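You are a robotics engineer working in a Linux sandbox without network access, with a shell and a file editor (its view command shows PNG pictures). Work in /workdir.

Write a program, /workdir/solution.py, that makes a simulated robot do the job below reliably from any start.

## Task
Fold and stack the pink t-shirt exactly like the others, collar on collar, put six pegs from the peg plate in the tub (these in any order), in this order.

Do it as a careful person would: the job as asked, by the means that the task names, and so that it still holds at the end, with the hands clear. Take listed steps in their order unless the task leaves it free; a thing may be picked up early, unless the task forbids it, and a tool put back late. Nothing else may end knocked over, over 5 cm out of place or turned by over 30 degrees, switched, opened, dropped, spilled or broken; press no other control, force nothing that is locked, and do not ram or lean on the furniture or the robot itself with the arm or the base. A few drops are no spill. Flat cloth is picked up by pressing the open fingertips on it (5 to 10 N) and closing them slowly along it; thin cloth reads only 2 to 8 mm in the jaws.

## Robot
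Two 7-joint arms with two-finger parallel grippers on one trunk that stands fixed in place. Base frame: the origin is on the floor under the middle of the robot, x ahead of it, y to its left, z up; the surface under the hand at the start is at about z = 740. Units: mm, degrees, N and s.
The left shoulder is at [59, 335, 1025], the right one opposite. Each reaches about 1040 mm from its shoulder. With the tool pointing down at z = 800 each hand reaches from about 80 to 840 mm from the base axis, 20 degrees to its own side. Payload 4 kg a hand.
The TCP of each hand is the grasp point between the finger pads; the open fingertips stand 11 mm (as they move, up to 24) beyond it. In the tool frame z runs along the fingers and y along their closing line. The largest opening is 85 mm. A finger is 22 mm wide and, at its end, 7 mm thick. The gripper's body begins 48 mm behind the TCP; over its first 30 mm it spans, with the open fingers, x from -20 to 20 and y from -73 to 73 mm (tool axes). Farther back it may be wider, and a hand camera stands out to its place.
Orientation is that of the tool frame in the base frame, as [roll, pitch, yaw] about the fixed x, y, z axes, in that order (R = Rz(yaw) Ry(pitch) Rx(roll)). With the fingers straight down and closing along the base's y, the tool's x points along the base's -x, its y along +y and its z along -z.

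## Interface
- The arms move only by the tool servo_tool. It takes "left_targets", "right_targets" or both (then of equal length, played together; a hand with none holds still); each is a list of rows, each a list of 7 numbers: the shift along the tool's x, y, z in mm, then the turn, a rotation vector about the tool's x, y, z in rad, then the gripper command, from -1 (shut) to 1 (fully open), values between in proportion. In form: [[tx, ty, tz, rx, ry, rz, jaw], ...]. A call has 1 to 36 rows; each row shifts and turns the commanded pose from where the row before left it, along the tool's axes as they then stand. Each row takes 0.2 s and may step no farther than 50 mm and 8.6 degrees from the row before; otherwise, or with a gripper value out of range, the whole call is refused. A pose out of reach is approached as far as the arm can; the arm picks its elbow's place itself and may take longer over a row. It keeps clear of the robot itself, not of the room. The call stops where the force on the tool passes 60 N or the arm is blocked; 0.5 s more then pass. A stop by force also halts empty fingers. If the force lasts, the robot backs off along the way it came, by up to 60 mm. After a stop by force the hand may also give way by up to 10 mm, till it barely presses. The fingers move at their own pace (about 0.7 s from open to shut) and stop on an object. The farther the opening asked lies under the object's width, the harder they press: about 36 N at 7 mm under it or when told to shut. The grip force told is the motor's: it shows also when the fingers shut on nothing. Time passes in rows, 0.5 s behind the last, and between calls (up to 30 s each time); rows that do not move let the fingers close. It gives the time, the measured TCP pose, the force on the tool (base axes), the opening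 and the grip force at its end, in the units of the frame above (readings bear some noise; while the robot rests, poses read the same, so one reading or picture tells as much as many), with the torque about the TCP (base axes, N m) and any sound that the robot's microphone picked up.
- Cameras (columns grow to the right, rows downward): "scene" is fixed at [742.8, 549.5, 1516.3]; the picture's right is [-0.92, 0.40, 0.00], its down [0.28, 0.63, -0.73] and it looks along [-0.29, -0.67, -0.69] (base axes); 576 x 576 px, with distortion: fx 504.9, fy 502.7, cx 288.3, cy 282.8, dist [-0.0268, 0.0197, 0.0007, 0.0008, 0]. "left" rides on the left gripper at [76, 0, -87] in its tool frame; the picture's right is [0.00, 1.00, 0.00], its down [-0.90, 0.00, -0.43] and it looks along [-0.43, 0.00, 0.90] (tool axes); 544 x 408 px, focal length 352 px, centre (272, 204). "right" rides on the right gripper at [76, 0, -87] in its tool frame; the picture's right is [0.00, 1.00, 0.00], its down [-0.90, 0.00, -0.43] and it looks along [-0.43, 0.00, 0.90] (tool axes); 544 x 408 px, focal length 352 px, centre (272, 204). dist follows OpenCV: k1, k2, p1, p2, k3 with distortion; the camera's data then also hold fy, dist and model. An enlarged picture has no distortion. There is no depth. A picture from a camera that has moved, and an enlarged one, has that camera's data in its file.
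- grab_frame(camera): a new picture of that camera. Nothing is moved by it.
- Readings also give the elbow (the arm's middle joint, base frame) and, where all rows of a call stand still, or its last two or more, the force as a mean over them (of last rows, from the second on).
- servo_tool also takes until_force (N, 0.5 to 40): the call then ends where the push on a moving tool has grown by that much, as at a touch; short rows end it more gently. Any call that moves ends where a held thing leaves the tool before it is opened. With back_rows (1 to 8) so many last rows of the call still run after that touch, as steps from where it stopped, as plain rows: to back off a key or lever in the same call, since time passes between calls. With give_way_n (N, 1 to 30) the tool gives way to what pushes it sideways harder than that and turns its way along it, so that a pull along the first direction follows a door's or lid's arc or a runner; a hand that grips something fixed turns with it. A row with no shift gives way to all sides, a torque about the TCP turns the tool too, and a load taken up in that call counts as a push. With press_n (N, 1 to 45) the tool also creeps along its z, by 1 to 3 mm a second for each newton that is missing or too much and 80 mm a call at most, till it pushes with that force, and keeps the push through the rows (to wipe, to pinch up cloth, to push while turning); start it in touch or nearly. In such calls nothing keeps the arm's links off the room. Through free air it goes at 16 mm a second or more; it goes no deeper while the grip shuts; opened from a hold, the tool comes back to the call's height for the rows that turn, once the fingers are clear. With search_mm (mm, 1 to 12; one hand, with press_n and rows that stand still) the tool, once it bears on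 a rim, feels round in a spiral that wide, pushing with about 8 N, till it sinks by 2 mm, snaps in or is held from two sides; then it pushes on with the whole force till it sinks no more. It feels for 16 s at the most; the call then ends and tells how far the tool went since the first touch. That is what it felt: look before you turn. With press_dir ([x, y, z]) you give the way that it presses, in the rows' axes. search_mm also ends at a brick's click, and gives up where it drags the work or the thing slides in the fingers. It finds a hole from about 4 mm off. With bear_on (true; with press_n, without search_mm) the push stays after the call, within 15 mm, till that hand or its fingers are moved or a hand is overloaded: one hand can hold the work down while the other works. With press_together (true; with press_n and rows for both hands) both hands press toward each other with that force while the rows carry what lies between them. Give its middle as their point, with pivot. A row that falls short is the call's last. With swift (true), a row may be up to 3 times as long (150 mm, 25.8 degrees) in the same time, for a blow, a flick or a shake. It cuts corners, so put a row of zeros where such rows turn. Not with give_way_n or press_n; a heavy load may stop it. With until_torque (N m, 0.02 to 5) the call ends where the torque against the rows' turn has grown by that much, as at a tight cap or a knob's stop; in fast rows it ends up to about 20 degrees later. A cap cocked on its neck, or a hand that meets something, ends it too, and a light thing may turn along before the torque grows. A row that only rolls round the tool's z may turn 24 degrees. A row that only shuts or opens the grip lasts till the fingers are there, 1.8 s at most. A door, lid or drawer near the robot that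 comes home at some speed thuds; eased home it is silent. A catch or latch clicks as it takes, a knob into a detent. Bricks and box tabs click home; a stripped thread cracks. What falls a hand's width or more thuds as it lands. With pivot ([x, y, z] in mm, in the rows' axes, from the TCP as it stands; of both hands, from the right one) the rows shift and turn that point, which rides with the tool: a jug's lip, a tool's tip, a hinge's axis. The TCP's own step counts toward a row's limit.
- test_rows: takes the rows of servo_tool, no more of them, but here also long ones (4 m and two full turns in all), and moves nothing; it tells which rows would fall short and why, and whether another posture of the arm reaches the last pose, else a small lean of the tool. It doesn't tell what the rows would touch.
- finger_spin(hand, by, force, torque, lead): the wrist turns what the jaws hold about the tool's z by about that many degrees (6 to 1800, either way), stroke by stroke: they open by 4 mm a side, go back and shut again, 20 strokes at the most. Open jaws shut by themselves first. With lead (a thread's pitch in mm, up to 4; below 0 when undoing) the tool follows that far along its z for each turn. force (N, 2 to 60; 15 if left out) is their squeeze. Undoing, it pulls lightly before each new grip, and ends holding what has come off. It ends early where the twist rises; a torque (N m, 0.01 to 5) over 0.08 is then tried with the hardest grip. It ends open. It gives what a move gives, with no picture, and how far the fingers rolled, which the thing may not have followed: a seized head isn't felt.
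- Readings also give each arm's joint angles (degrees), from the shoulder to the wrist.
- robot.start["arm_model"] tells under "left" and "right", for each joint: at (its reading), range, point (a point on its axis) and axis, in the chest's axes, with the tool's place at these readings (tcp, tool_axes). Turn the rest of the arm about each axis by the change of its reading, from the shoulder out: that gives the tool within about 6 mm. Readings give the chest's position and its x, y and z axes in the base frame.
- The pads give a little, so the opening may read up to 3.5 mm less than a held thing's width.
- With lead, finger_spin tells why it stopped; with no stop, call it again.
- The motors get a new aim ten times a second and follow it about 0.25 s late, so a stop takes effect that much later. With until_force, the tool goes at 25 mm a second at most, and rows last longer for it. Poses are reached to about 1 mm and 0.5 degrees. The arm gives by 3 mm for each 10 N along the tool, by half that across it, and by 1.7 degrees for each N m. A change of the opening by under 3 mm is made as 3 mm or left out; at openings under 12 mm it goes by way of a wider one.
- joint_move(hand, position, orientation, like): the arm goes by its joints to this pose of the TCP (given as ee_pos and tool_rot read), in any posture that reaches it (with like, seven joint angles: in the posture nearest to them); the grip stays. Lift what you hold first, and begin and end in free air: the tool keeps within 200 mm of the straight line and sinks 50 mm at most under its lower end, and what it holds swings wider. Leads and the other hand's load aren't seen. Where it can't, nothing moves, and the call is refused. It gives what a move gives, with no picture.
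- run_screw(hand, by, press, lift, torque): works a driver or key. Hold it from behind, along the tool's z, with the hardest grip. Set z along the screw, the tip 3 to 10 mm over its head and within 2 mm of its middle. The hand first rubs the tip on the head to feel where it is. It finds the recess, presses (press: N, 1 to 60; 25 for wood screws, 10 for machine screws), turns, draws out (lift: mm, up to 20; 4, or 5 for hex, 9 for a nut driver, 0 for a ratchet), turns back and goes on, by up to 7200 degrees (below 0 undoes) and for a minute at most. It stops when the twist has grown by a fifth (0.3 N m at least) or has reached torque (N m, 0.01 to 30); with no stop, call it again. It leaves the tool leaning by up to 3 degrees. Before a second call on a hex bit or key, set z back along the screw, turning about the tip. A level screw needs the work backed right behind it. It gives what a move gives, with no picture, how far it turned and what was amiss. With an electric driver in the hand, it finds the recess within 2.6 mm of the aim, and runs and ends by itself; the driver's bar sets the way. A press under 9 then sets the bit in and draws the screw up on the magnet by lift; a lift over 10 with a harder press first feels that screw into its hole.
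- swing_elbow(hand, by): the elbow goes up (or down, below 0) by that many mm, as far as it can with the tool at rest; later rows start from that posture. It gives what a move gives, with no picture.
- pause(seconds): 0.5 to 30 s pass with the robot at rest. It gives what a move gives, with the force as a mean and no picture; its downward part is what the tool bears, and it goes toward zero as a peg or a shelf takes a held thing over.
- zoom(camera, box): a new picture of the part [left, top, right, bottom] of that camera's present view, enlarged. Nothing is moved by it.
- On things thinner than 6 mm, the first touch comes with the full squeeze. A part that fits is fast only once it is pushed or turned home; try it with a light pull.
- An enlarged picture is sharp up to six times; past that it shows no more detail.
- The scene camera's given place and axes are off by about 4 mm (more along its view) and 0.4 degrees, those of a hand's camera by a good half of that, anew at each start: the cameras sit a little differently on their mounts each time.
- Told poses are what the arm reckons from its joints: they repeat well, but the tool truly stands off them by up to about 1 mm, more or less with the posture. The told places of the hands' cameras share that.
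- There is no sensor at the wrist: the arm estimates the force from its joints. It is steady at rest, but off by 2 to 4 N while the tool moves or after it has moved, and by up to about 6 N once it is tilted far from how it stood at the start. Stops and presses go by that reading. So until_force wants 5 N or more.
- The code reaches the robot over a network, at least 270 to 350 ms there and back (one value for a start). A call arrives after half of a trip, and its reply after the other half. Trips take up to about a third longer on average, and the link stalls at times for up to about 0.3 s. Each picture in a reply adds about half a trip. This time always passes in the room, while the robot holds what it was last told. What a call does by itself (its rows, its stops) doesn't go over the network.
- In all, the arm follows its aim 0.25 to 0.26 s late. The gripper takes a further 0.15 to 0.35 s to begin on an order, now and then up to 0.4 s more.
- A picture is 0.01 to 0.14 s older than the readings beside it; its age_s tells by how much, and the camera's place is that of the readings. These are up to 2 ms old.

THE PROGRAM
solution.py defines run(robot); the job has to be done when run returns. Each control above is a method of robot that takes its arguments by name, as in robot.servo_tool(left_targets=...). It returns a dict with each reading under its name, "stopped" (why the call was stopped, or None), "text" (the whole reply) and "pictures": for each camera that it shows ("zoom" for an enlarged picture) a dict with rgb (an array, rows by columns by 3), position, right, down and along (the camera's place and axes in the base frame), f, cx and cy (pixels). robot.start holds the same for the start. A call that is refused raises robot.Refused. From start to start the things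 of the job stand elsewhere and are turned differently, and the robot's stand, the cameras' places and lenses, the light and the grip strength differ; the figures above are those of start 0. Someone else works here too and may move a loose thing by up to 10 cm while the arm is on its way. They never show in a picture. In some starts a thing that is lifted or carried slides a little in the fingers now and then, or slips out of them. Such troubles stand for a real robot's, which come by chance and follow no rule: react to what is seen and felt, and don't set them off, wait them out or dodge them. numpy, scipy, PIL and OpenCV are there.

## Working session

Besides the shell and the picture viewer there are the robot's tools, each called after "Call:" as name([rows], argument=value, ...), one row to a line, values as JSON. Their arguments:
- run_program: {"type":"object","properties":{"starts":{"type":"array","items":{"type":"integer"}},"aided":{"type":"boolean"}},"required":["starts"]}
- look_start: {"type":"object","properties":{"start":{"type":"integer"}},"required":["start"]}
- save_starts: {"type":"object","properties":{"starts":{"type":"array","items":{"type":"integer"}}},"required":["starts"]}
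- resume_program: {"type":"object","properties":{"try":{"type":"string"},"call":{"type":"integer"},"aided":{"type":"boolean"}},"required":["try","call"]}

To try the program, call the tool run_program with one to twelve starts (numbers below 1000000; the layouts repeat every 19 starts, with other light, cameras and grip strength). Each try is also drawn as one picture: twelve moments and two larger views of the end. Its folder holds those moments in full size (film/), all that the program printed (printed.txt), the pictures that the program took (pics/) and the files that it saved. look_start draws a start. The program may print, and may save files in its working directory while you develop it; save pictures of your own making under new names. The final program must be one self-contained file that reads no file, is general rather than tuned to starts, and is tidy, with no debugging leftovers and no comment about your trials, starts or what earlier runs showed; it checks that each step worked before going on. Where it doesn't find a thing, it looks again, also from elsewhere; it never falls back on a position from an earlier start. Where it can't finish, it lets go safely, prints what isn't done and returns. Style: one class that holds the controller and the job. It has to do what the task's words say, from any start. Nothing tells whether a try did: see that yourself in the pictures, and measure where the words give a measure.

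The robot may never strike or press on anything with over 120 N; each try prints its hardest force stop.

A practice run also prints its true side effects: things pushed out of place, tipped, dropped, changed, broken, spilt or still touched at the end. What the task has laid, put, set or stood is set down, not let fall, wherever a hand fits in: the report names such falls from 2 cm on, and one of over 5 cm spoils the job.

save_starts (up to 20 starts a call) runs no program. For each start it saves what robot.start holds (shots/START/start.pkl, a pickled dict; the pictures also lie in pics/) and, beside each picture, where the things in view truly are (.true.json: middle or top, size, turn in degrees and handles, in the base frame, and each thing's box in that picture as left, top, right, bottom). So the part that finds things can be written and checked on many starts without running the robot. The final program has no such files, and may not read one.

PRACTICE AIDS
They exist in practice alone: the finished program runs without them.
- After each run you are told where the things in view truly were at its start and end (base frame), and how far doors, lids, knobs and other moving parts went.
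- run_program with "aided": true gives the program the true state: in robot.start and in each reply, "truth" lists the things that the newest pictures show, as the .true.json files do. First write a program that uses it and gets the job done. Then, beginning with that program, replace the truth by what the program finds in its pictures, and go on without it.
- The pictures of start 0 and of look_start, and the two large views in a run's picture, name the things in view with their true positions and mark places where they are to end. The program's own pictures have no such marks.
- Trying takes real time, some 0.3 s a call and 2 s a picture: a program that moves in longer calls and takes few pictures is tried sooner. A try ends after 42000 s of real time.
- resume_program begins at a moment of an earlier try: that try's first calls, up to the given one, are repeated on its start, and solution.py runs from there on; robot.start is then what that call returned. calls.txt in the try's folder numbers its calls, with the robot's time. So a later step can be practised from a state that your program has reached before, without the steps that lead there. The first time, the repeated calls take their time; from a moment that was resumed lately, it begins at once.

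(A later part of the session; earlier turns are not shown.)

View /workdir/tmp/v.png

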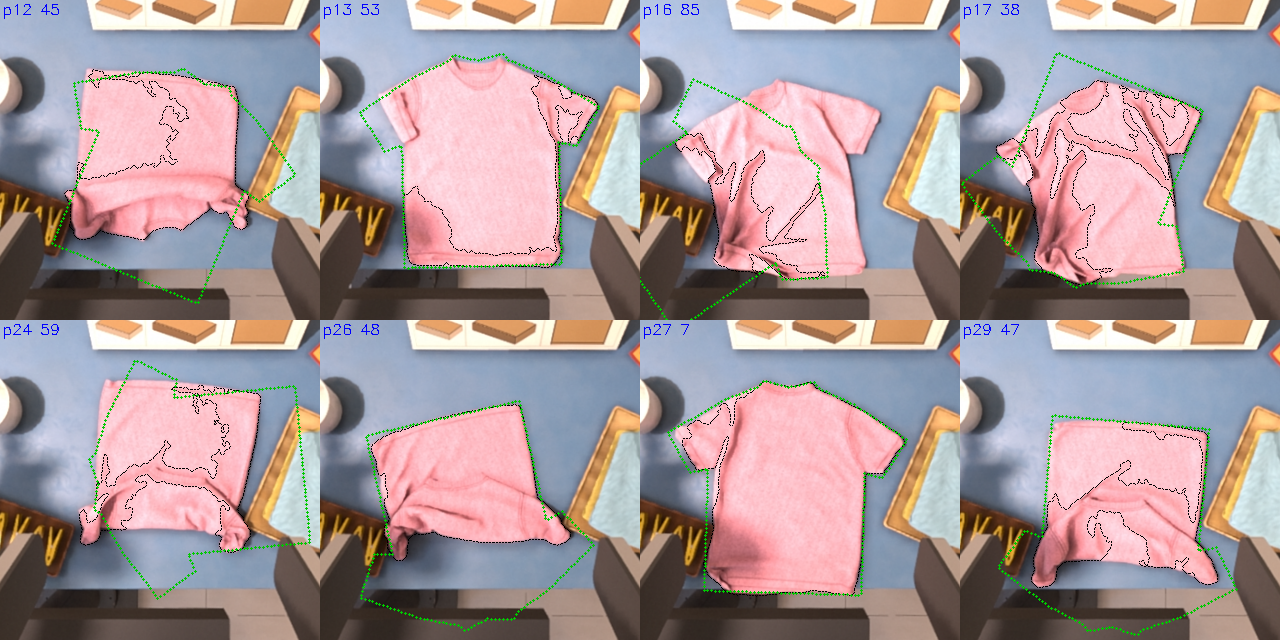

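```bash
cd /workdir && wc -l src/*.py && cat src/a_head.py src/b_see.py
```

```text
  159 src/a_head.py
  134 src/b_see.py
  283 src/c_arm.py
  622 src/d_job.py
  115 src/e_pegs.py
 1313 total
"""Folds the pink t-shirt, stacks it on the pile of folded shirts, then puts the six pegs in the tub.

The shirt is drawn out of its heap, spread by its sleeves, turned over by its hem so that it lies
flat on its front, folded in from both sides, folded in half, and laid on the pile collar up.
For that last step the pile's tray is slid within reach of both hands, and afterwards put back.
Lengths are in mm and angles in degrees, in the robot's base frame.
"""
import re
from contextlib import suppress
from itertools import chain, product

import cv2
import numpy as np
from scipy import ndimage
from scipy.optimize import least_squares
from scipy.spatial import cKDTree
from scipy.spatial.transform import Rotation

# The robot.
HANDS = ("left", "right")
SIDE = {"left": 1, "right": -1}
SHOULDER = {"left": np.array([59.0, 335.0, 1025.0]), "right": np.array([59.0, -335.0, 1025.0])}
UPPER_ARM, FOREARM, WRIST_TO_TCP, TCP_TO_TIP = 421.0, 314.0, 310.0, 24.2
# The bulk of a hand as balls (x, y, z, radius) in the tool frame.
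HAND_BALLS = np.array([(80, 0, -90, 28), (0, 0, -80, 42), (0, 0, -180, 50), (0, 0, -310, 60),
                       (0, 42, -45, 24), (0, -42, -45, 24)])
PINCH_REACH = 970.0  # how far from its shoulder a hand can pinch cloth on the table
EMPTY = 1.2  # shut jaws that read less than this hold nothing

# Heights and sizes of the things. Their places are taken from pictures.
TABLE = 740.0
HEAP_TOP = TABLE + 111
PILE_TOP, PILE_WIDTH, PILE_LENGTH = TABLE + 46, 189.0, 229.0
TRAY_HALF = np.array([112.5, 135.0])
TUB_FLOOR, TUB_RIM, TUB_RADIUS = TABLE + 4, TABLE + 75, 58.0
PEGS, PEG_FOOT, PEG_HEIGHT = 6, TABLE + 4, 16.0
PEG_GRIP, PEG_HELD = 11.0, 13.5  # the opening asked for a peg, and the least that is read with one in the jaws

# Half the outline of the flat shirt: u across from its middle, v down from the collar.
HALF_SHIRT = np.array([(0, 13), (51, 0), (62, 13), (135, 44), (247, 114), (198, 195), (162, 185), (162, 437), (0, 437)], float)
SHIRT_LENGTH, SHIRT_WIDTH, SLEEVE_REACH = 437.0, 324.0, 240.0

# The folds.
CREASE = 88.0  # how far from the shirt's middle its sides are folded in
SLEEVE_PULL = 22.0  # how far a sleeve is drawn toward the collar, which keeps the side seam taut
HEM_STOP = 88.0  # how far short of the collar's edge the hands lay the hem
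HEM_DRIFT = 4.0  # how far the laid hem settles toward the side that was folded last
FOLD_GAIN = 13.0  # how far the fold moves on over the pile as the hands let go of it

# Directions in which the left and the right hand seek corners of the outline: out to their own side, and toward the robot.
NEAR_CORNERS, SIDE_TIPS, SLEEVE_TIPS, FAR_CORNERS = ([way, way] for way in ((1, 0.55), (1, 0.2), (1, -0.2), (0.6, -1)))
CROSSED_CORNERS = [[(0.2, -1), (1, 0.55)], [(1, 0.55), (0.2, -1)]]

# Ways of two hands that lay hanging cloth: v, height, and how far the fingers lean toward the cloth.
SLEEVE_LAY = [(110, 420, 30), (45, 385, 45), (85, 305, 45), (240, 135, 25), (385, 40, 0), (415, 14, 0)]
SHORT_LAY = SLEEVE_LAY[:4] + [(320, 40, 0), (345, 14, 0)]  # keeps a bunched shirt well back from the table's edge
HEM_LAY = [(-15, 470, 30), (-15, 428, 45), (15, 408, 45), (28, 355, 45), (196, 156, 25), (378, 36, 0), (416, 8, 0)]
STACK_LAY = [(250, 190, 0), (195, 172, 0), (100, 105, 17), (40, 52, 31), (0, 14, 35)]

# The grid on which the table is mapped.
MAP_ORIGIN, MAP_CELL, MAP_SHAPE = np.array([60.0, -1500.0]), 4.0, (290, 750)


class Mishap(Exception):
    """A step did not come out as it should."""


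class Miss(Mishap):
    """A grip failed before anything was moved, so the step can simply be tried again."""


class Undone(Mishap):
    """The folding has gone wrong, so the shirt has to be spread again."""


# ---------------------------------------------------------------- plane geometry

def unit(degrees):
    return np.stack([np.cos(np.radians(degrees)), np.sin(np.radians(degrees))], -1)


def bearing(vector):
    return float(np.degrees(np.arctan2(vector[1], vector[0])))


def wrap(degrees, period=360.0):
    return (degrees + period / 2) % period - period / 2


def norm(vectors):
    return np.linalg.norm(vectors, axis=-1)


def place(frame, points):
    """A frame is (x, y, bearing of v); its points are (u, v), with u a quarter turn clockwise from v."""
    points = np.asarray(points, float)
    return frame[..., :2] + points[..., :1] * unit(frame[..., 2] - 90) + points[..., 1:] * unit(frame[..., 2])


def local(frame, points):
    """The inverse of `place`."""
    return (np.asarray(points, float) - frame[:2]) @ unit(frame[2] - np.array([90, 0])).T


def heading(frame, way):
    return bearing(place(frame, way) - frame[:2])


def resample(ring, step):
    ring = np.vstack([ring, ring[:1]])
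    way = np.r_[0, np.cumsum(norm(np.diff(ring, axis=0)))]
    at = np.arange(0, way[-1], step)
    return np.c_[np.interp(at, way, ring[:, 0]), np.interp(at, way, ring[:, 1])]


def area(ring):
    return cv2.contourArea(ring.astype(np.float32))


def middle(ring):
    moments = cv2.moments(ring.astype(np.float32))
    return np.array([moments["m10"], moments["m01"]]) / moments["m00"]


def box(ring):
    """The smallest rectangle round a ring: middle, width, length and bearing of the length."""
    centre, (a, b), angle = cv2.minAreaRect(ring.astype(np.float32))
    return np.array(centre), min(a, b), max(a, b), angle if a > b else angle + 90


def corner(ring, way, among=slice(None)):
    """The ring's farthest point along `way`, and the unit vector from there into the ring."""
    tip = ring[among][np.argmax(ring[among] @ way)]
    inward = ring[norm(ring - tip) < 35].mean(0) - tip
    return tip, inward / max(norm(inward), 1e-6)


def register(model, ring, frame):
    """Moves the frame till its model points lie on the ring. Also gives each point's distance from it."""
    tree = cKDTree(ring)
    for scale in (15.0, 3.0):
        fit = least_squares(lambda d: tree.query(place(frame + d - 100, model))[0], np.full(3, 100.0),
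                            loss="cauchy", f_scale=scale, diff_step=0.004, x_scale=[1, 1, 0.3], max_nfev=25)
        frame = frame + fit.x - 100
    return frame, tree.query(place(frame, model))[0]


SHIRT = resample(np.vstack([HALF_SHIRT, HALF_SHIRT[::-1] * [-1, 1]]), 8.0)
TRAY = resample(np.array([(-1, -1), (1, -1), (1, 1), (-1, 1)]) * TRAY_HALF, 6.0)


def fit_shirt(ring):
    """The frame of a flat shirt with this outline, and the misfit of each point of its model."""
    tree = cKDTree(ring)
    frames = [np.r_[middle(ring) - middle(SHIRT)[1] * unit(turn), turn] for turn in range(0, 360, 10)]
    frames.sort(key=lambda frame: np.minimum(tree.query(place(frame, SHIRT))[0], 40).mean())
    return min((register(SHIRT, ring, frame) for frame in frames[:2]), key=lambda fit: np.minimum(fit[1], 40).mean())


# ---------------------------------------------------------------- pictures

def ground(picture, pixels, z):
    """Where the rays through these pixels (column, row) meet the level z."""
    flat = (np.asarray(pixels, float) + 0.5 - [picture["cx"], picture["cy"]]) / picture["f"]
    rays = flat[:, :1] * picture["right"] + flat[:, 1:] * picture["down"] + picture["along"]
    eye = np.asarray(picture["position"], float)
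    return eye[:2] + rays[:, :2] * ((z - eye[2]) / np.minimum(rays[:, 2], -0.05))[:, None]


def sample(picture, layer, points, z):
    """The values of a per-pixel layer at a grid of places (x, y) on the level z; 0 outside the picture."""
    rays = np.dstack([points, np.full(points.shape[:2], z)]) - picture["position"]
    scale = picture["f"] / np.maximum(rays @ picture["along"], 1e-3)
    columns = np.clip(rays @ picture["right"] * scale + picture["cx"] - 0.5, -9, 9999).astype(np.float32)
    rows = np.clip(rays @ picture["down"] * scale + picture["cy"] - 0.5, -9, 9999).astype(np.float32)
    return cv2.remap(layer.astype(np.float32), columns, rows, cv2.INTER_LINEAR)


def colours(picture):
    """Masks of the colours that matter, with the camera's cast judged from the blue table."""
    rgb = cv2.GaussianBlur(picture["rgb"].astype(np.float32), (0, 0), 0.7)
    red, green, blue = np.moveaxis(np.log(rgb + 4), -1, 0)
    warm, purple = red - blue, red + blue - 2 * green
    if (warm < -0.25).mean() > 0.05:
        purple = purple - np.clip(np.median(purple[warm < -0.25]), -0.12, 0.06)
    lit = rgb.max(-1) > 45
    masks = {
        "table": (warm < -0.15) & (np.abs(purple) < 0.085),
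        "pink": (purple > 0.28) & (red - green < 0.95) & (red - green > 0.16) & (blue - green > -0.12),
        "cyan": (warm < -0.06) & (purple < -0.075) & lit,
        "brown": (warm > 0.3) & (purple < 0.28),
        "yellow": (warm > 0.2) & (purple < -0.05 - 0.3 * warm) & lit,
        "white": (warm > -0.13) & (warm < 0.33) & (np.abs(purple) < 0.13) & (rgb.max(-1) > 70),
    }
    return {name: mask if name == "yellow" else ndimage.binary_opening(mask) for name, mask in masks.items()}


def outlines(picture, mask, z):
    """The blobs of a mask as (outline on the level z, whether it is wholly in the picture), largest first."""
    found = []
    for pixels in cv2.findContours(mask.astype(np.uint8), cv2.RETR_EXTERNAL, cv2.CHAIN_APPROX_NONE)[0]:
        if cv2.contourArea(pixels) >= 40:
            pixels = pixels[:, 0]
            whole = pixels.min() > 2 and (pixels.max(0) < np.array(mask.shape[::-1]) - 3).all()
            smooth = ndimage.gaussian_filter1d(pixels.astype(float), 1.2, axis=0, mode="wrap")
            found.append((resample(ground(picture, smooth, z), 1.0), bool(whole)))
    return sorted(found, key=lambda blob: -area(blob[0]))


def find_pink(picture, z):
    """The pink shirt's outline on the level z, or None."""
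    blobs = outlines(picture, colours(picture)["pink"], z)
    return blobs[0][0] if blobs and area(blobs[0][0]) > 6000 else None


def shows_front(picture, frame):
    """Whether the dark seam of the low front neckline runs across a flat shirt."""
    u, v = np.meshgrid(np.arange(-40, 41, 2.0), np.arange(35, 90.0))
    shade = np.log(picture["rgb"][..., 1] + 4.0)
    arcs = [sample(picture, shade, place(frame, np.dstack([u + shift, v - 0.0135 * u ** 2])), TABLE + 6) for shift in range(-10, 11, 5)]
    valleys = ndimage.gaussian_filter(np.array(arcs), (0, 4, 2), order=(0, 2, 0), mode="nearest")
    return np.percentile(valleys[:, 17:42], 25, axis=2).max() > 0.001


def find_pile(picture):
    """The frame of the top shirt (its middle, with v toward the collar), and whether all of it is in view."""
    cyan = colours(picture)["cyan"]
    for ring, whole in outlines(picture, cyan, PILE_TOP - 5):
        centre, _, length, along = box(ring)
        if area(ring) < 9000 or length > 1.25 * PILE_LENGTH:
            continue
        grid = np.stack(np.meshgrid(np.arange(-60, 61, 2.0), np.arange(25, 96, 2.0)), -1)
        shade = cv2.GaussianBlur(np.log(picture["rgb"][..., 1] + 4.0), (0, 0), 1.0)
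        creases = []
        for end in (grid, -grid):
            points = place(np.r_[centre, along], end)
            inside = ndimage.binary_erosion(sample(picture, cyan, points, PILE_TOP) > 0.5, iterations=6, border_value=1)
            lines = np.abs(ndimage.gaussian_laplace(sample(picture, shade, points, PILE_TOP), 2.0))
            creases.append((lines * inside).sum() / (inside.sum() + 1))
        frame = np.r_[centre, wrap(along + (180 if creases[1] > creases[0] else 0))]
        return frame, whole and area(ring) > 0.75 * PILE_WIDTH * PILE_LENGTH
    return None, False


def find_tray(picture, guess):
    """The frame of the tray under a shirt, turned by less than a quarter from `guess`. Its collar end shows best."""
    masks = colours(picture)
    laden = ndimage.binary_closing(masks["brown"] | masks["cyan"] | masks["yellow"] | masks["pink"], iterations=2)
    for ring, _ in outlines(picture, laden, TABLE + 10):
        if cv2.pointPolygonTest(ring.astype(np.float32), tuple(guess[:2]), False) > 0:
            fits = [register(TRAY, ring, guess + (0, 0, turn)) for turn in range(-80, 81, 20)]
            frame = min(fits, key=lambda fit: np.minimum(fit[1], 20).mean())[0]
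            frame[2] = guess[2] + wrap(frame[2] - guess[2], 180)
            frame, misfit = register(TRAY[TRAY[:, 1] > 0], ring, frame)
            if np.median(misfit) < 3:
                return frame
    return None


def find_tub(picture):
    """The middle of the tub's rim: a circle that is white just inside and not just outside."""
    steps = np.arange(-600, 601, 2.0)
    grid = np.stack(np.meshgrid(steps, steps, indexing="ij"), -1) + np.asarray(picture["position"][:2])
    white = sample(picture, colours(picture)["white"], grid, TUB_RIM)
    radii = 2 * np.hypot(*np.mgrid[-36:37, -36:37]) - TUB_RADIUS
    inner, outer = (radii > -7) & (radii < 0), (radii > 1) & (radii < 8)
    score = cv2.filter2D(white, -1, (inner / inner.sum() - outer / outer.sum()).astype(np.float32))
    best = np.unravel_index(np.argmax(score), score.shape)
    if score[best] < 0.53:
        return None
    return grid[(score > 0.9 * score[best]) & (norm(grid - grid[best]) < 12)].mean(0)


def find_pegs(picture):
    """Yellow things of a peg's size that stand out from what is round them, each as a frame with v along it."""
    _, green, blue = np.moveaxis(picture["rgb"] + 4.0, -1, 0)
    level, pegs = PEG_FOOT + 0.6 * PEG_HEIGHT, []
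    for ring, whole in outlines(picture, colours(picture)["yellow"], level):
        hull = resample(cv2.convexHull(ring.astype(np.float32))[:, 0].astype(float), 1.0)
        if not whole or len(hull) < 130:
            continue
        moments = cv2.moments(hull.astype(np.float32))
        frame = np.r_[middle(hull), bearing((moments["mu20"] - moments["mu02"], 2 * moments["mu11"])) / 2]
        shape = local(frame, hull)
        width, length = np.ptp(shape, axis=0)
        inside, around = (sample(picture, green - blue / 2, place(frame, shape * scale)[None], level)
                          for scale in (0.6, (1 + 10 / width, 1.2)))
        vivid = np.percentile(sample(picture, green / blue, ring[None], level), 75) > 1.5
        if 62 < length < 92 and 11 < width < 38 and vivid and np.percentile(around, 60) < 0.66 * np.percentile(inside, 75):
            pegs.append(np.r_[place(frame, (0, shape[:, 1].min() + length / 2)), frame[2]])
    return pegs
```

```bash
cd /workdir && cat src/c_arm.py
```

```text
# ---------------------------------------------------------------- poses
# A pose is (x, y, z of the TCP, azimuth of the tool's x, lean x, lean y, opening). The lean tells by how
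# many degrees, and to which side, the fingers point away from straight down.

def tool_axes(poses):
    c, s = np.cos(np.radians(poses[..., 3])), np.sin(np.radians(poses[..., 3]))
    zero = np.zeros_like(c)
    upright = np.stack([c, s, zero, s, -c, zero, zero, zero, zero - 1], -1).reshape(*c.shape, 3, 3)
    return Rotation.from_rotvec(np.stack([poses[..., 5], -poses[..., 4], zero], -1), degrees=True).as_matrix() @ upright


def poses_at(points, az, leans, opening, offsets):
    """The poses that put the tool's points `offsets` at `points`, one for each lean."""
    poses = np.zeros((len(leans), 7))
    poses[:, 3], poses[:, 4:6], poses[:, 6] = az, leans, opening
    poses[:, :3] = points - (tool_axes(poses) @ np.asarray(offsets, float)[..., None])[..., 0]
    return poses


def strain(hand, poses):
    """How far (mm or degrees) poses lie outside the arm's comfortable range; 0 inside."""
    fingers = tool_axes(poses)[..., 2]
    arm = poses[..., :3] - WRIST_TO_TCP * fingers - SHOULDER[hand]
    span = np.clip(norm(arm), 266, 712)[..., None]
    line = arm / norm(arm)[..., None]
    up = [0, 0, 1] - line[..., 2:] * line
    along = (span ** 2 + FOREARM ** 2 - UPPER_ARM ** 2) / (2 * span)
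    forearm = (along * line - np.sqrt(FOREARM ** 2 - along ** 2) * up / (norm(up)[..., None] + 1e-9)) / FOREARM
    bend = np.degrees(np.arccos(np.clip((forearm * fingers).sum(-1), -1, 1)))
    return np.abs(norm(arm) - span[..., 0]) + np.maximum(bend - 106, 0) + np.maximum(110 - arm[..., 0], 0)


def carried(poses, points):
    """Where points of the tool frame are, for each pose."""
    return poses[:, None, :3] + np.einsum("nij,kj->nki", tool_axes(poses), np.asarray(points, float))


def gaps(left, right):
    """The room between the two hands, for each pair of poses."""
    centres, radii = HAND_BALLS[:, :3], HAND_BALLS[:, 3]
    apart = norm(carried(left, centres)[:, None, :, None] - carried(right, centres)[None, :, None])
    return (apart - radii - radii[:, None]).min((2, 3))


def outward(hand, point):
    """The bearing from a hand's shoulder to a point."""
    return bearing(np.asarray(point[:2]) - SHOULDER[hand][:2])


def finger_length(opening):
    """How far the fingertips stand beyond the TCP."""
    return TCP_TO_TIP - 57.15 * (1 - np.sqrt(1 - (opening / 114.3 - 0.103) ** 2))


def shifted(pose, by=(0, 0, 0), opening=None):
    return np.r_[pose[:3] + by, pose[3:6], pose[6] if opening is None else opening]


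def servo_rows(path):
    """The rows for servo_tool that lead from each pose of a path to the next."""
    rows = []
    for a, b in zip(path, path[1:]):
        axes = tool_axes(a)
        turn = Rotation.from_matrix(axes.T @ tool_axes(b)).as_rotvec()
        rows.append(np.r_[axes.T @ (b[:3] - a[:3]), turn, np.clip(b[6] / 42.5 - 1, -1, 1)].tolist())
    return rows


def clearance(free):
    """For each cell of a map, how far it lies inside the free part (below 0: outside)."""
    return MAP_CELL * (ndimage.distance_transform_edt(free) - ndimage.distance_transform_edt(~free))


LEANS = np.stack(np.meshgrid(np.arange(-100, 101, 4.0), np.arange(-100, 101, 4.0)), -1).reshape(-1, 2)


class Job:
    """Controls the two arms and does the job."""

    def __init__(self, robot):
        self.robot = robot
        self.now = robot.start
        self.aim = {}  # the pose that each hand was last told to take
        for hand in HANDS:
            roll = self.now[hand + "_joint angles"][6]
            self.aim[hand] = self.measured(hand, outward(hand, self.now[hand + "_ee_pos"]) - SIDE[hand] * roll)
        self.margin = 20  # how far a hand that pinches cloth keeps from tall things
        self.cells = MAP_ORIGIN + MAP_CELL * np.stack(np.mgrid[:MAP_SHAPE[0], :MAP_SHAPE[1]], -1)
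        self.bare = np.zeros(MAP_SHAPE, bool)
        self.low = np.zeros(MAP_SHAPE, bool)
        self.views = []
        # From the map: the table's cells, front edge and right end, and the room at each cell for cloth, fingertips and hands.
        self.table = self.front = self.wall = self.room = self.tip_room = self.hand_room = None
        # Frames: where the flat shirt should lie, where it does lie, the pile, and its tray.
        self.plan = self.frame = self.pile = self.tray = None
        self.ring = None  # the pink shirt's outline as last seen
        self.folder = None  # the hand that folds the sides
        self.setbacks = 0  # how many steps in a row broke off while the shirt was being spread

    @staticmethod
    def retry(step, look):
        """Does a step; after a miss, looks and tries again."""
        for _ in range(2):
            try:
                return step()
            except Miss:
                look()
        return step()

    # ------------------------------------------------------------ moving

    def measured(self, hand, near_az):
        """The pose that the hand reads, its azimuth within half a turn of `near_az`."""
        axes = Rotation.from_euler("xyz", self.now[hand + "_tool_rot"], degrees=True).as_matrix()
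        fingers = axes[:, 2]
        lean = unit(bearing(fingers)) * bearing((-fingers[2], norm(fingers[:2])))
        upright = Rotation.from_rotvec([-lean[1], lean[0], 0.0], degrees=True).as_matrix() @ axes
        az = near_az + wrap(bearing(upright[:, 0]) - near_az)
        return np.r_[self.now[hand + "_ee_pos"], az, lean, self.now[hand + "_opening"]]

    def tip(self, hand):
        return self.aim[hand][:3] + TCP_TO_TIP * tool_axes(self.aim[hand])[:, 2]

    def pose(self, hand, point, az=None, opening=None, lean=(0, 0), offset=(0, 0, TCP_TO_TIP), shun=()):
        """The pose with the fingertips at a point, as near to the wished lean as the arm allows.

        `shun` holds the bearings toward which the lean had better not give way."""
        az = self.aim[hand][3] if az is None else az
        opening = self.aim[hand][6] if opening is None else opening
        options = poses_at(point, az, LEANS + lean, opening, offset)
        cost = 20 * strain(hand, options) + norm(LEANS) + 1e3 * (norm(LEANS + lean) > 105)
        cost += sum(3 * np.maximum(LEANS @ unit(way), 0) for way in shun)
        return options[np.argmin(cost)]

    def raised(self, hand, pose, height):
        """A pose that much higher, leaning more if the arm needs it."""
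        return self.pose(hand, pose[:3] + (0, 0, height), pose[3], pose[6], pose[4:6], (0, 0, 0))

    def best_hand(self, *points):
        """The hand that reaches all the points with the least lean."""
        def effort(hand):
            return max(norm(self.pose(hand, point)[4:6]) + 0.01 * norm(point - SHOULDER[hand]) for point in map(np.array, points))
        return min(HANDS, key=effort)

    def move(self, routes, step=48.0, resumes=8, **options):
        """Takes the hands through their waypoints together; a waypoint is a pose or (pose, step).

        Returns False if the touch asked for in the options ended the move."""
        routes = {hand: route if isinstance(route, list) else [route] for hand, route in routes.items()}
        paths = {hand: [self.aim[hand]] for hand in routes}
        for k in range(max(map(len, routes.values()))):
            goals, count = {}, 1
            for hand, route in routes.items():
                goal = route[min(k, len(route) - 1)]
                goals[hand], pace = goal if isinstance(goal, tuple) else (goal, step)
                change = goals[hand] - paths[hand][-1]
                turn = abs(change[3]) + norm(change[4:6])
                count = max(count, norm(change[:3]) / pace, turn / 8)
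            for hand, goal in goals.items():
                part = np.linspace(paths[hand][-1], goal, int(np.ceil(count - 1e-6)) + 1)[1:]
                part[:, 6] = goal[6]
                paths[hand].extend(part)
        count = len(paths[next(iter(paths))]) - 1
        for first in range(0, count, 36):
            parts = {hand: np.array(path[first:first + 37]) for hand, path in paths.items()}
            rows = {hand + "_targets": servo_rows(part) for hand, part in parts.items()}
            self.now = self.robot.servo_tool(**rows, **options)
            stopped = self.now["stopped"] or ""
            cut = re.search(r"row (\d+)", stopped + "".join(str(text) for key, text in self.now.items() if "out of reach" in key))
            done = min(first + (int(cut[1]) if cut else 36), count)
            for hand, path in paths.items():
                self.aim[hand] = path[done].copy()
                if stopped or cut:
                    self.aim[hand][:6] = self.measured(hand, path[done][3])[:6]
            if not (stopped or cut):
                continue
            unloaded = max(norm(self.now[hand + "_contact_force"]) for hand in paths) < 8
            if stopped and "held thing" not in stopped and not (unloaded and "blocked;" in stopped):
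                if "until_force" in options:
                    return False
                raise Mishap("the arm met something")
            if not resumes or not stopped and any(norm(self.aim[hand][:3] - path[done][:3]) > 30 for hand, path in paths.items()):
                raise Mishap("a place was out of reach")
            return self.move({hand: path[done + (not stopped):] for hand, path in paths.items()}, step, resumes - 1, **options)
        return True

    def swing(self, hand, pose):
        """Goes to a pose by the joints, into the posture with the elbow up and the wrist unwound."""
        axes = tool_axes(pose)
        out = outward(hand, pose[:3] - WRIST_TO_TCP * axes[:, 2])
        like = [-SIDE[hand] * out, 15, 0, 80, 0, 80, float(np.clip(-SIDE[hand] * (pose[3] - out), -170, 170))]
        try:
            self.now = self.robot.joint_move(hand=hand, position=pose[:3].tolist(), like=like,
                                             orientation=Rotation.from_matrix(axes).as_euler("xyz", degrees=True).tolist())
            self.aim[hand][:6] = self.measured(hand, pose[3])[:6] if self.now["stopped"] else pose[:6]
        except self.robot.Refused:
            self.move({hand: pose})

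    def straighten(self, hand):
        """Over many moves the elbow sinks to one side and the wrist may flip over, which uses up the joints' range."""
        joints, pose = self.now[hand + "_joint angles"], self.aim[hand].copy()
        if abs(joints[4]) > 90:  # a flipped wrist rolls back without a wide swing only while it is nearly straight
            ahead = np.r_[600, SHOULDER[hand][1], 1150, 0, 50, 0, pose[6]]
            with suppress(Mishap):
                self.move({hand: ahead}, resumes=0)
            self.swing(hand, ahead)
        if max(abs(joints[2]), abs(joints[4])) > 35:
            self.swing(hand, pose)

    def parked(self, hand, clear_of):
        """A pose high up on the hand's own side, well away from a place."""
        y = SIDE[hand] * max(260, SIDE[hand] * clear_of[1] + 500)
        return self.pose(hand, (440, y, 1130), 0, 85, (20, 0))

    def alone(self, hand, pose, place_of_work):
        """Takes one empty hand to a pose and the other out of its way."""
        other = HANDS[hand == "left"]
        goals = {hand: pose, other: self.parked(other, place_of_work)}
        with suppress(Mishap):
            self.move({each: self.raised(each, aim, np.clip(920 - aim[2], 0, 200)) for each, aim in self.aim.items()}, resumes=0)
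        try:
            self.move(goals)
        except Mishap:
            for each in (other, hand):
                self.swing(each, goals[each])
                self.aim[each][6] = goals[each][6]
        for each in HANDS:
            self.straighten(each)

    # ------------------------------------------------------------ looking

    def picture(self, hand):
        return self.robot.grab_frame(camera=hand)["pictures"][hand]

    def view(self, hand, point, distance, opening=85):
        """Looks down on a point, which comes to lie a little above the open fingers in the picture."""
        sight = np.array([76.0, 0.0, -87.0]) + distance * np.array([-0.35, 0.0, 0.937])
        self.alone(hand, self.pose(hand, point, 0, opening, (25, 0), sight), point)
        return self.picture(hand)

    def chart(self, picture):
        """Enters in the map where a picture shows bare table, and where nothing but flat wooden things."""
        masks = colours(picture)
        self.views.append(picture)
        self.bare |= sample(picture, masks["table"], self.cells, TABLE) > 0.5
        self.low |= sample(picture, masks["table"] | masks["brown"], self.cells, TABLE) > 0.5
        labels, _ = ndimage.label(ndimage.binary_opening(self.bare, iterations=2))
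        if not labels.any():
            raise Mishap("the table was not found")
        self.table = labels == 1 + np.argmax(np.bincount(labels.ravel())[1:])
        self.front, self.wall = np.percentile(self.cells[self.table][:, 0], 2), self.cells[self.table][:, 1].min()
        before = self.cells[..., 0] < self.front + 12
        self.room = clearance(self.table)
        self.tip_room = clearance(self.table | before)
        self.hand_room = clearance(ndimage.binary_closing(self.low, iterations=2) | before)

    @staticmethod
    def lookup(layer, points):
        cells = np.clip(np.rint((points[..., :2] - MAP_ORIGIN) / MAP_CELL).astype(int), 0, np.array(MAP_SHAPE) - 1)
        return layer[cells[..., 0], cells[..., 1]]

    def sweep(self):
        """Pictures from high up all along the table, keeping well inside the part of it seen so far."""
        for hand, way in (("right", -1), ("left", 1)):
            y = 250.0 * way
            for _ in range(4):
                self.alone(hand, self.pose(hand, (490, y, 1290), 0, 85, (37, 0)), (490, y))
                picture = self.picture(hand)
                self.chart(picture)
                yield picture
                farther = min(way * y + 300, (way * self.cells[self.table][:, 1]).max() - 280, 760)
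                if farther < way * y + 80:
                    break
                y = way * farther

    def search(self, find, what, pictures=None):
        """What `find` makes of the first picture that shows the thing; if none at hand does, new ones are taken."""
        for picture in chain(pictures or self.views[::-1], self.sweep()):
            found = find(picture)
            if found is not None:
                return found
        raise Mishap(f"{what} was not found")
```

```bash
cd /workdir && sed -n 1,330p src/d_job.py
```

```text
    # ------------------------------------------------------------ the lie of the table

    def survey(self):
        """Finds the pile and the free stretch of table where the shirt can be spread."""
        for hand, y in (("left", 400), ("right", -200)):
            self.swing(hand, self.pose(hand, (494, y, 1290), 0, 85, (37, 0)))
        for hand in HANDS:
            self.chart(self.picture(hand))
        self.see_pile()
        self.chart(self.views.pop())
        self.plan_spread()
        for opening in (0, 85):
            self.chart(self.view_patch(opening))
        self.plan_spread()

    def see_pile(self):
        guess, turned = self.pile, 0 if self.pile is None else self.pile[2]
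        for _ in range(4):
            if guess is None:
                guess = self.search(lambda picture: find_pile(picture)[0], "the pile")
            point = np.r_[guess[:2], PILE_TOP]
            self.views.append(self.view(self.best_hand(point), point, 440))
            found, whole = find_pile(self.views[-1])
            if found is not None:
                found[2] = turned + wrap(found[2] - turned)
            tray = find_tray(self.views[-1], found) if whole and norm(found[:2] - guess[:2]) < 50 else None
            if tray is not None:
                self.pile, self.tray = found, tray
                return
            if found is None:
                self.views.clear()
            guess = found
        raise Mishap("the pile was not found")

    def plan_spread(self):
        """Chooses the frame for the flat shirt: collar away, clear of other things and in reach of both hands."""
        inside = np.stack(np.meshgrid([-100, -35, 35, 100], np.arange(60, 400, 65)), -1).reshape(-1, 2)
        model = np.minimum(np.vstack([SHIRT[::2], inside]), [999, SHIRT_LENGTH - 10])
        necks = self.cells[::2, ::2][self.room[::2, ::2] > 0]
        options = []
        for turn in range(-16, 17, 4):
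            spread = necks[:, None] + place(np.array([0, 0, 180 + turn]), model)
            cost = (np.maximum(25 - self.lookup(self.room, spread), 0) ** 2).mean(1) + 0.3 * abs(turn)
            cost += 0.05 * np.maximum(60 - self.lookup(self.room, spread[:, np.abs(model[:, 0]) > 150]).min(1), 0)
            for hand in HANDS:
                far = necks + place(np.array([0, 0, 180 + turn]), (SIDE[hand] * 142, 0))
                cost += 0.25 * np.maximum(norm(far - SHOULDER[hand][:2]) - 930, 0)
            options.append((cost.min(), np.r_[necks[np.argmin(cost)], 180 + turn]))
        self.plan = min(options, key=lambda option: option[0])[1]
        self.folder = self.best_hand(*(self.spot(u, v) for u in (-150, 150) for v in (100, 400)))

    def spot(self, u, v, height=0):
        return np.r_[place(self.plan, (u, v)), TABLE + height]

    def view_patch(self, opening=85):
        return self.view(self.folder, self.spot(0, 190), 680, opening)

    def see_shirt(self):
        self.ring = self.search(lambda picture: find_pink(picture, TABLE + 6), "the pink shirt", [self.view_patch()])

    # ------------------------------------------------------------ handling cloth

    def touch_poses(self, hand, spot, inward, turn, opening, level, slack, centred):
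        """The best poses whose fingertips stand on a spot and close along the bearing `inward`, and their costs.

        The spot moves inward and the closing line turns as far as reach, nearby things and a later `turn` demand.
        Leaning fingers touch with one edge: that edge comes on the spot, or their middle if `centred`."""
        insets, offs, tilts = [0, 6, 12, 20, 30, 42], np.arange(-slack, slack + 1, 10), np.r_[-32:25:8, 30:55:6]
        inset, off, side, tilt = (a.ravel() for a in np.meshgrid(insets, offs, [-90, 90], tilts))
        out = outward(hand, spot)
        az = out + wrap(inward + off + side - out)
        edges = np.c_[-9 * np.clip(tilt / 16, -1, 1), 0 * az, np.full(len(az), finger_length(opening))]
        points = np.c_[spot + inset[:, None] * unit(inward) + centred * edges[:, :1] * unit(az), np.full(len(az), level)]
        poses = poses_at(points, az, tilt[:, None] * unit(az), opening, edges)
        sections = ((11, opening / 2 + 8, finger_length(opening)), (14, opening / 2 + 30, -22), (20, opening / 8 + 63, -48))
        bulk = [(x * deep, y * wide, z) for x in (-1, 1) for y in (-1, 0, 1) for deep, wide, z in sections]
        bulk = carried(poses, bulk + [(x, y, -80) for x in (-38, 60, 100) for y in (-30, 30)])
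        scrape = (np.maximum(10 - self.lookup(self.tip_room, bulk), 0) * (bulk[..., 2] < TABLE + 25)
                  + np.maximum(self.margin - self.lookup(self.hand_room, bulk), 0) * (bulk[..., 2] < TUB_RIM + 8)).max(1)
        twist = np.maximum(np.abs(az - out), np.abs(az + turn - out))
        cost = (10 * strain(hand, poses) + 6 * scrape + inset + 0.8 * np.abs(off) + 0.5 * np.abs(tilt) - 0.01 * tilt
                + 0.1 * twist + 10 * np.maximum(twist - 145, 0))
        best = np.argsort(cost)[:250]
        return poses[best], cost[best]

    def pinch(self, grips, opening=40, bias=1.0, level=TABLE, slack=30, centred=False):
        """Pinches up cloth; a grip is (spot, bearing into the cloth, turn to follow).

        With a bias of 1 the inner finger stays where it is, so the cloth beyond it is not dragged."""
        poses, costs = zip(*(self.touch_poses(hand, *grip, opening, level, slack, centred) for hand, grip in grips.items()))
        total = costs[0] if len(grips) == 1 else costs[0][:, None] + costs[1] + 5 * np.maximum(28 - gaps(*poses), 0)
        best = np.unravel_index(np.argmin(total), total.shape)
        touch = {hand: options[index] for hand, options, index in zip(grips, poses, best)}
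        self.log("touch", {hand: pose[3:6] for hand, pose in touch.items()}, total.min())
        self.move({hand: [self.raised(hand, pose, 170), shifted(pose, (0, 0, 85))] for hand, pose in touch.items()})
        above = (0, 0, 30 if level > TABLE else 22)
        if not self.move({hand: shifted(pose, above) for hand, pose in touch.items()}, until_force=20):
            self.move({hand: shifted(pose, (0, 0, 120)) for hand, pose in touch.items()})
            self.margin += 10
            raise Miss("something stands in the hand's way")
        routes = {}
        for hand, pose in touch.items():
            _, across, fingers = tool_axes(pose).T
            across = across * np.sign(across[:2] @ unit(grips[hand][1]))
            pressed = shifted(pose, (0, 0, -3))
            routes[hand] = [(pressed, 10), pressed]
            for gap in [*np.arange(opening - 14, 0, -14), 0, 0, 0]:
                rise = fingers * (finger_length(opening) - finger_length(gap))
                routes[hand].append(shifted(pressed, rise + across * bias * (opening - max(gap, 4)) / 2, gap))
        self.move(routes)
        self.confirm_grip(grips)

    def holders(self):
        return [hand for hand in HANDS if self.aim[hand][6] < 15 and self.now[hand + "_opening"] > EMPTY]

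    def confirm_grip(self, hands):
        for _ in range(3):
            if max(self.now[hand + "_opening"] for hand in hands) > 11:
                self.now = self.robot.pause(seconds=0.7)
        if min(self.now[hand + "_opening"] for hand in hands) < EMPTY:
            self.let_go({hand: np.zeros(2) for hand in hands})
            raise Miss("the fingers caught nothing")

    def let_go(self, ways, opening=40, stroke=(6, 14)):
        """Opens the hands and draws them off, each its own way, first by a stroke (out, up) over the cloth.

        They yield as they open, so that the finger on the cloth's side pushes no pleat into it."""
        routes = {}
        for hand, way in ways.items():
            way = np.r_[way, 0]
            start = shifted(self.aim[hand], way * 0.4 * (opening - 4), opening)
            end = shifted(start, way * stroke[0] + (0, 0, stroke[1]))
            routes[hand] = [start, start, (end, 14), self.raised(hand, shifted(end, way * 6), 50)]
        with suppress(Mishap):
            self.move(routes, resumes=2)

    def release(self):
        """After a mishap: lowers whatever the hands still hold till it rests, and lets go."""
        down = {hand: self.pose(hand, np.r_[self.tip(hand)[:2], TABLE + 15], lean=self.aim[hand][4:6])
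                for hand in self.holders() if self.tip(hand)[2] > TABLE + 40}
        if down:
            with suppress(Mishap):
                self.move(down, until_force=8)
        self.let_go({hand: np.zeros(2) for hand in HANDS}, opening=30)

    def arc(self, hand, target, turn, lean, rise, count=7):
        """Waypoints that carry held cloth over to a target, as a page is turned."""
        start, aim, route = self.tip(hand), self.aim[hand], []
        for part in np.arange(1, count + 1) / count:
            way = 0.35 * (1 - np.cos(np.pi * part)) + 0.3 * part
            point = start + (target - start) * way + (0, 0, rise * norm(target - start) * np.sin(np.pi * part))
            route.append(self.pose(hand, point, aim[3] + turn * way, 0, (1 - way) * aim[4:6] + way * lean))
        return route

    def lay_with_both(self, turns, way, spans, shift=(0, 0)):
        """Lifts what both hands hold, spreads it as far as it gives, and lays it down toward the robot."""
        ahead = -unit(self.plan[2])
        azimuths = {hand: self.aim[hand][3] + turns[hand] for hand in HANDS}

        def poses(span, v, height, lean):
            points = {hand: self.spot(SIDE[hand] * span / 2 + shift[0], v + shift[1], height) for hand in HANDS}
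            return {hand: self.pose(hand, points[hand], azimuths[hand], 0, lean * ahead) for hand in HANDS}

        def apart():
            return norm(self.tip("left") - self.tip("right"))

        def pull():
            return np.subtract(self.now["right_contact_force"], self.now["left_contact_force"])[:2] @ unit(self.plan[2] - 90) / 2

        widest = spans[0]
        lifted = poses(min(apart(), widest), *way[0])
        self.move({hand: [shifted(self.aim[hand], (0, 0, 60)), lifted[hand]] for hand in HANDS})
        if not self.move(poses(widest, *way[0]), 10, until_force=8) or pull() > 3:
            widest = apart() - 2 * pull()
        self.log("spread", widest, self.now["left_contact_force"], self.now["right_contact_force"])
        holders = self.holders()
        if not holders:
            raise Mishap("the shirt slipped out of both hands")
        if len(holders) == 1:  # laid down the middle, the shirt stays in reach of both hands
            widest = 0
        stations = [poses(min(span, widest), *point) for span, point in zip(spans, way)]
        self.move({hand: [station[hand] for station in stations] for hand in holders}, 45)
        self.let_go({hand: unit(heading(self.plan, (SIDE[hand], 1))) for hand in holders})

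    # ------------------------------------------------------------ spreading the shirt

    def draw_out_heap(self):
        """Takes the heap by its crown and trails it over the table, which leaves the sleeves at its tail."""
        def find_heap(picture):
            ring = find_pink(picture, TABLE + 25)
            return None if ring is None else middle(ring)

        centre = self.search(find_heap, "the pink shirt")
        hand = self.best_hand(np.r_[centre, TABLE + 65], self.spot(0, 40, 50))
        for _ in range(3):
            seen = find_heap(self.view(hand, np.r_[centre, TABLE + 25], 450))
            if seen is None:
                raise Miss("the pink shirt is not where it was")
            centre, off = seen, norm(seen - centre)
            if off < 40:
                break
        az = 21
        crown = self.pose(hand, np.r_[centre + 14 * unit(az), HEAP_TOP - 46], az, 85, 35 * unit(az))
        approach = [shifted(crown, (-50, -15, 120)), shifted(crown, (-30, -10, 50))]
        self.move({hand: [*approach, (crown, 30), shifted(crown, opening=0)]})
        self.confirm_grip([hand])
        self.trail(hand, self.plan[2] - 270)

    def trail(self, hand, az):
        """Lifts what one hand holds, turns it, and lays it down away from the robot."""
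        lifted = self.pose(hand, np.r_[self.tip(hand)[:2] - (58, 5), TABLE + 370], lean=self.aim[hand][4:6])
        self.move({hand: [shifted(self.aim[hand], (-15, 0, 60)), lifted]})
        self.confirm_grip([hand])
        reach = [norm(self.spot(0, 250) - SHOULDER[each]) for each in HANDS]
        u = np.clip(0.1 * (reach[0] - reach[1]), -45, 45)
        self.move({hand: self.pose(hand, self.spot(u, 315, 340), az)})
        self.move({hand: [self.pose(hand, self.spot(u, v, height)) for v, height in ((315, 246), (175, 136), (35, 46))]})
        self.let_go({hand: np.zeros(2)}, opening=70)

    def turn_round(self):
        """Takes a flat shirt below its middle and trails it the other way round."""
        self.pinch({self.folder: (place(self.frame, (0, 300)), self.frame[2], 0)}, bias=0, slack=10)
        az = self.aim[self.folder][3]
        self.trail(self.folder, az - np.copysign(180, az - outward(self.folder, self.tip(self.folder))))

    def corners(self, ways):
        """For each hand, the corner in its reach that lies farthest along that hand's way."""
        found = {}
        for hand, (out, down) in zip(HANDS, ways):
            reach = norm(self.ring - SHOULDER[hand][:2])
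            near = reach < max(PINCH_REACH, reach.min() + 20)
            found[hand] = corner(self.ring, unit(heading(self.plan, (SIDE[hand] * out, down))), near)
        return found

    def span(self, ways):
        """The two corners' distance, and how far the outline strays from the line between them."""
        left, right = (tip for tip, _ in self.corners(ways).values())
        return norm(left - right), cKDTree(self.ring).query(np.linspace(left, right, 20))[0].max()

    def spread(self, ways, lay=SLEEVE_LAY):
        """Hangs the shirt from two corners. Held by its sleeves, it comes to lie with its hem at the far end."""
        grips = {hand: (tip + 16 * inward, bearing(inward), 0) for hand, (tip, inward) in self.corners(ways).items()}
        self.pinch(grips, bias=0.5, slack=70)
        short = [np.clip(norm(self.spot(SIDE[hand] * 140, 90)[:2] - SHOULDER[hand][:2]) - 865, 0, 45) for hand in HANDS]
        shift = (0.7 * (short[0] - short[1]), max(short))
        self.lay_with_both(dict.fromkeys(HANDS, 0), lay, [400, 400, 400, 400, 340, 290], shift)

    def untangle(self, attempt):
        """Spreads a shirt that lies anyhow. Each lay makes one more of its corners flop out sideways or trail behind."""
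        holds, width = sorted(CROSSED_CORNERS, key=self.span, reverse=True), self.span(SIDE_TIPS)[0]
        holds.insert(0 if width > 420 or width < 260 and attempt % 2 == 0 else 2, SIDE_TIPS)
        self.log("untangle", holds[self.setbacks % len(holds)], self.span(SIDE_TIPS))
        self.spread(holds[self.setbacks % len(holds)], SHORT_LAY)

    def turn_over_by_hem(self):
        turns = {hand: -90 * SIDE[hand] for hand in HANDS}
        self.pinch({hand: (tip + 16 * inward, heading(self.plan, (-SIDE[hand], 1)), turns[hand])
                    for hand, (tip, inward) in self.corners(FAR_CORNERS).items()}, bias=0.5)
        self.lay_with_both(turns, HEM_LAY, [SHIRT_WIDTH - 40] * len(HEM_LAY))

    def lay_anew(self, step, *arguments):
        """Does a step that lays the shirt down anew, and looks how it lies then, even if the step broke off."""
        try:
            self.retry(lambda: step(*arguments), self.see_shirt)
            self.setbacks = 0
        except Mishap:
            self.release()
            self.setbacks += 1
        self.see_shirt()

    def flatten(self):
        """Lays the shirt out again and again till it lies flat on its front, collar at the far end."""
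        body, collar, allowed = np.abs(SHIRT[:, 0]) < SHIRT_WIDTH / 2 + 1, SHIRT[:, 1] < 20, 11
        for attempt in range(24):
            self.frame, misfit = fit_shirt(self.ring)
            nearer, askew = local(self.plan, self.frame[:2])[1], abs(wrap(self.frame[2] - self.plan[2]))
            hem, bow = self.span(FAR_CORNERS)
            self.log("fit", self.frame - self.plan, misfit.mean(), misfit[body].mean(), misfit[collar].mean(), "hem", hem, bow)
            if misfit.mean() > 24 or askew > 30:
                if -52 < hem - SHIRT_WIDTH < 15 and bow < 25 and not self.setbacks:
                    self.lay_anew(self.turn_over_by_hem)
                else:
                    self.lay_anew(self.untangle, attempt)
            elif shows_front(self.picture(self.folder), self.frame):
                self.lay_anew(self.turn_round)
                self.lay_anew(self.spread, NEAR_CORNERS)
            elif max(misfit[body].mean(), misfit[collar].mean(), 0.45 * nearer, 0.55 * askew) > allowed:
                self.lay_anew(self.spread, SLEEVE_TIPS)
                allowed *= 1.3
            else:
                return
        raise Mishap("the shirt would not lie flat")

    # ------------------------------------------------------------ folding

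    def track(self, still):
        """Looks again and moves the shirt's frame with the part of the outline that should be unchanged."""
        before = local(self.frame, self.ring[::6])
        self.see_shirt()
        frame, _ = register(before[still(*before.T)], self.ring, self.frame)
        self.log("track", frame - self.frame)
        self.frame = frame

    def edge(self, side, v):
        """How far out the outline lies on one side at a level v."""
        outline = local(self.frame, self.ring)
        level = np.abs(outline[:, 1] - v) < 15
        return (side * outline[level, 0]).max() if level.any() else 0.0

    def side_corner(self, side, down, among):
        return corner(self.ring, unit(heading(self.frame, (side, down))), among(local(self.frame, self.ring)[:, 1]))

    def carry_over(self, side, target, height, turn, lean):
        """Turns the held part of one side over onto the shirt's back and lets go."""
        hand, over = self.folder, unit(heading(self.frame, (-side, 0)))
        self.move({hand: self.arc(hand, np.r_[place(self.frame, target), TABLE + height], turn, -lean * over, 0.36)}, 35)
        self.let_go({hand: over}, 28)
        self.track(lambda u, v: side * u < 55)
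        self.log("edges", [self.edge(side, v) for v in (60, 130, 200, 300, 400)])

    def fold_hem_corner(self, side, crease):
        tip, inward = self.side_corner(side, 0.7, lambda v: v > 300)
        self.pinch({self.folder: (tip + 16 * inward, bearing(inward), -70 * side)})
        u, v = local(self.frame, self.tip(self.folder)[:2])
        self.log("hem tip", local(self.frame, tip), bearing(inward), "held", u, v)
        self.carry_over(side, (side * (2 * crease - 4) - u, v - 5), 16, -70 * side, 35)
        if self.edge(side, 420) > crease + 40:
            raise Miss("a corner of the hem did not stay folded")

    def fold_sleeve(self, side, crease, reach):
```

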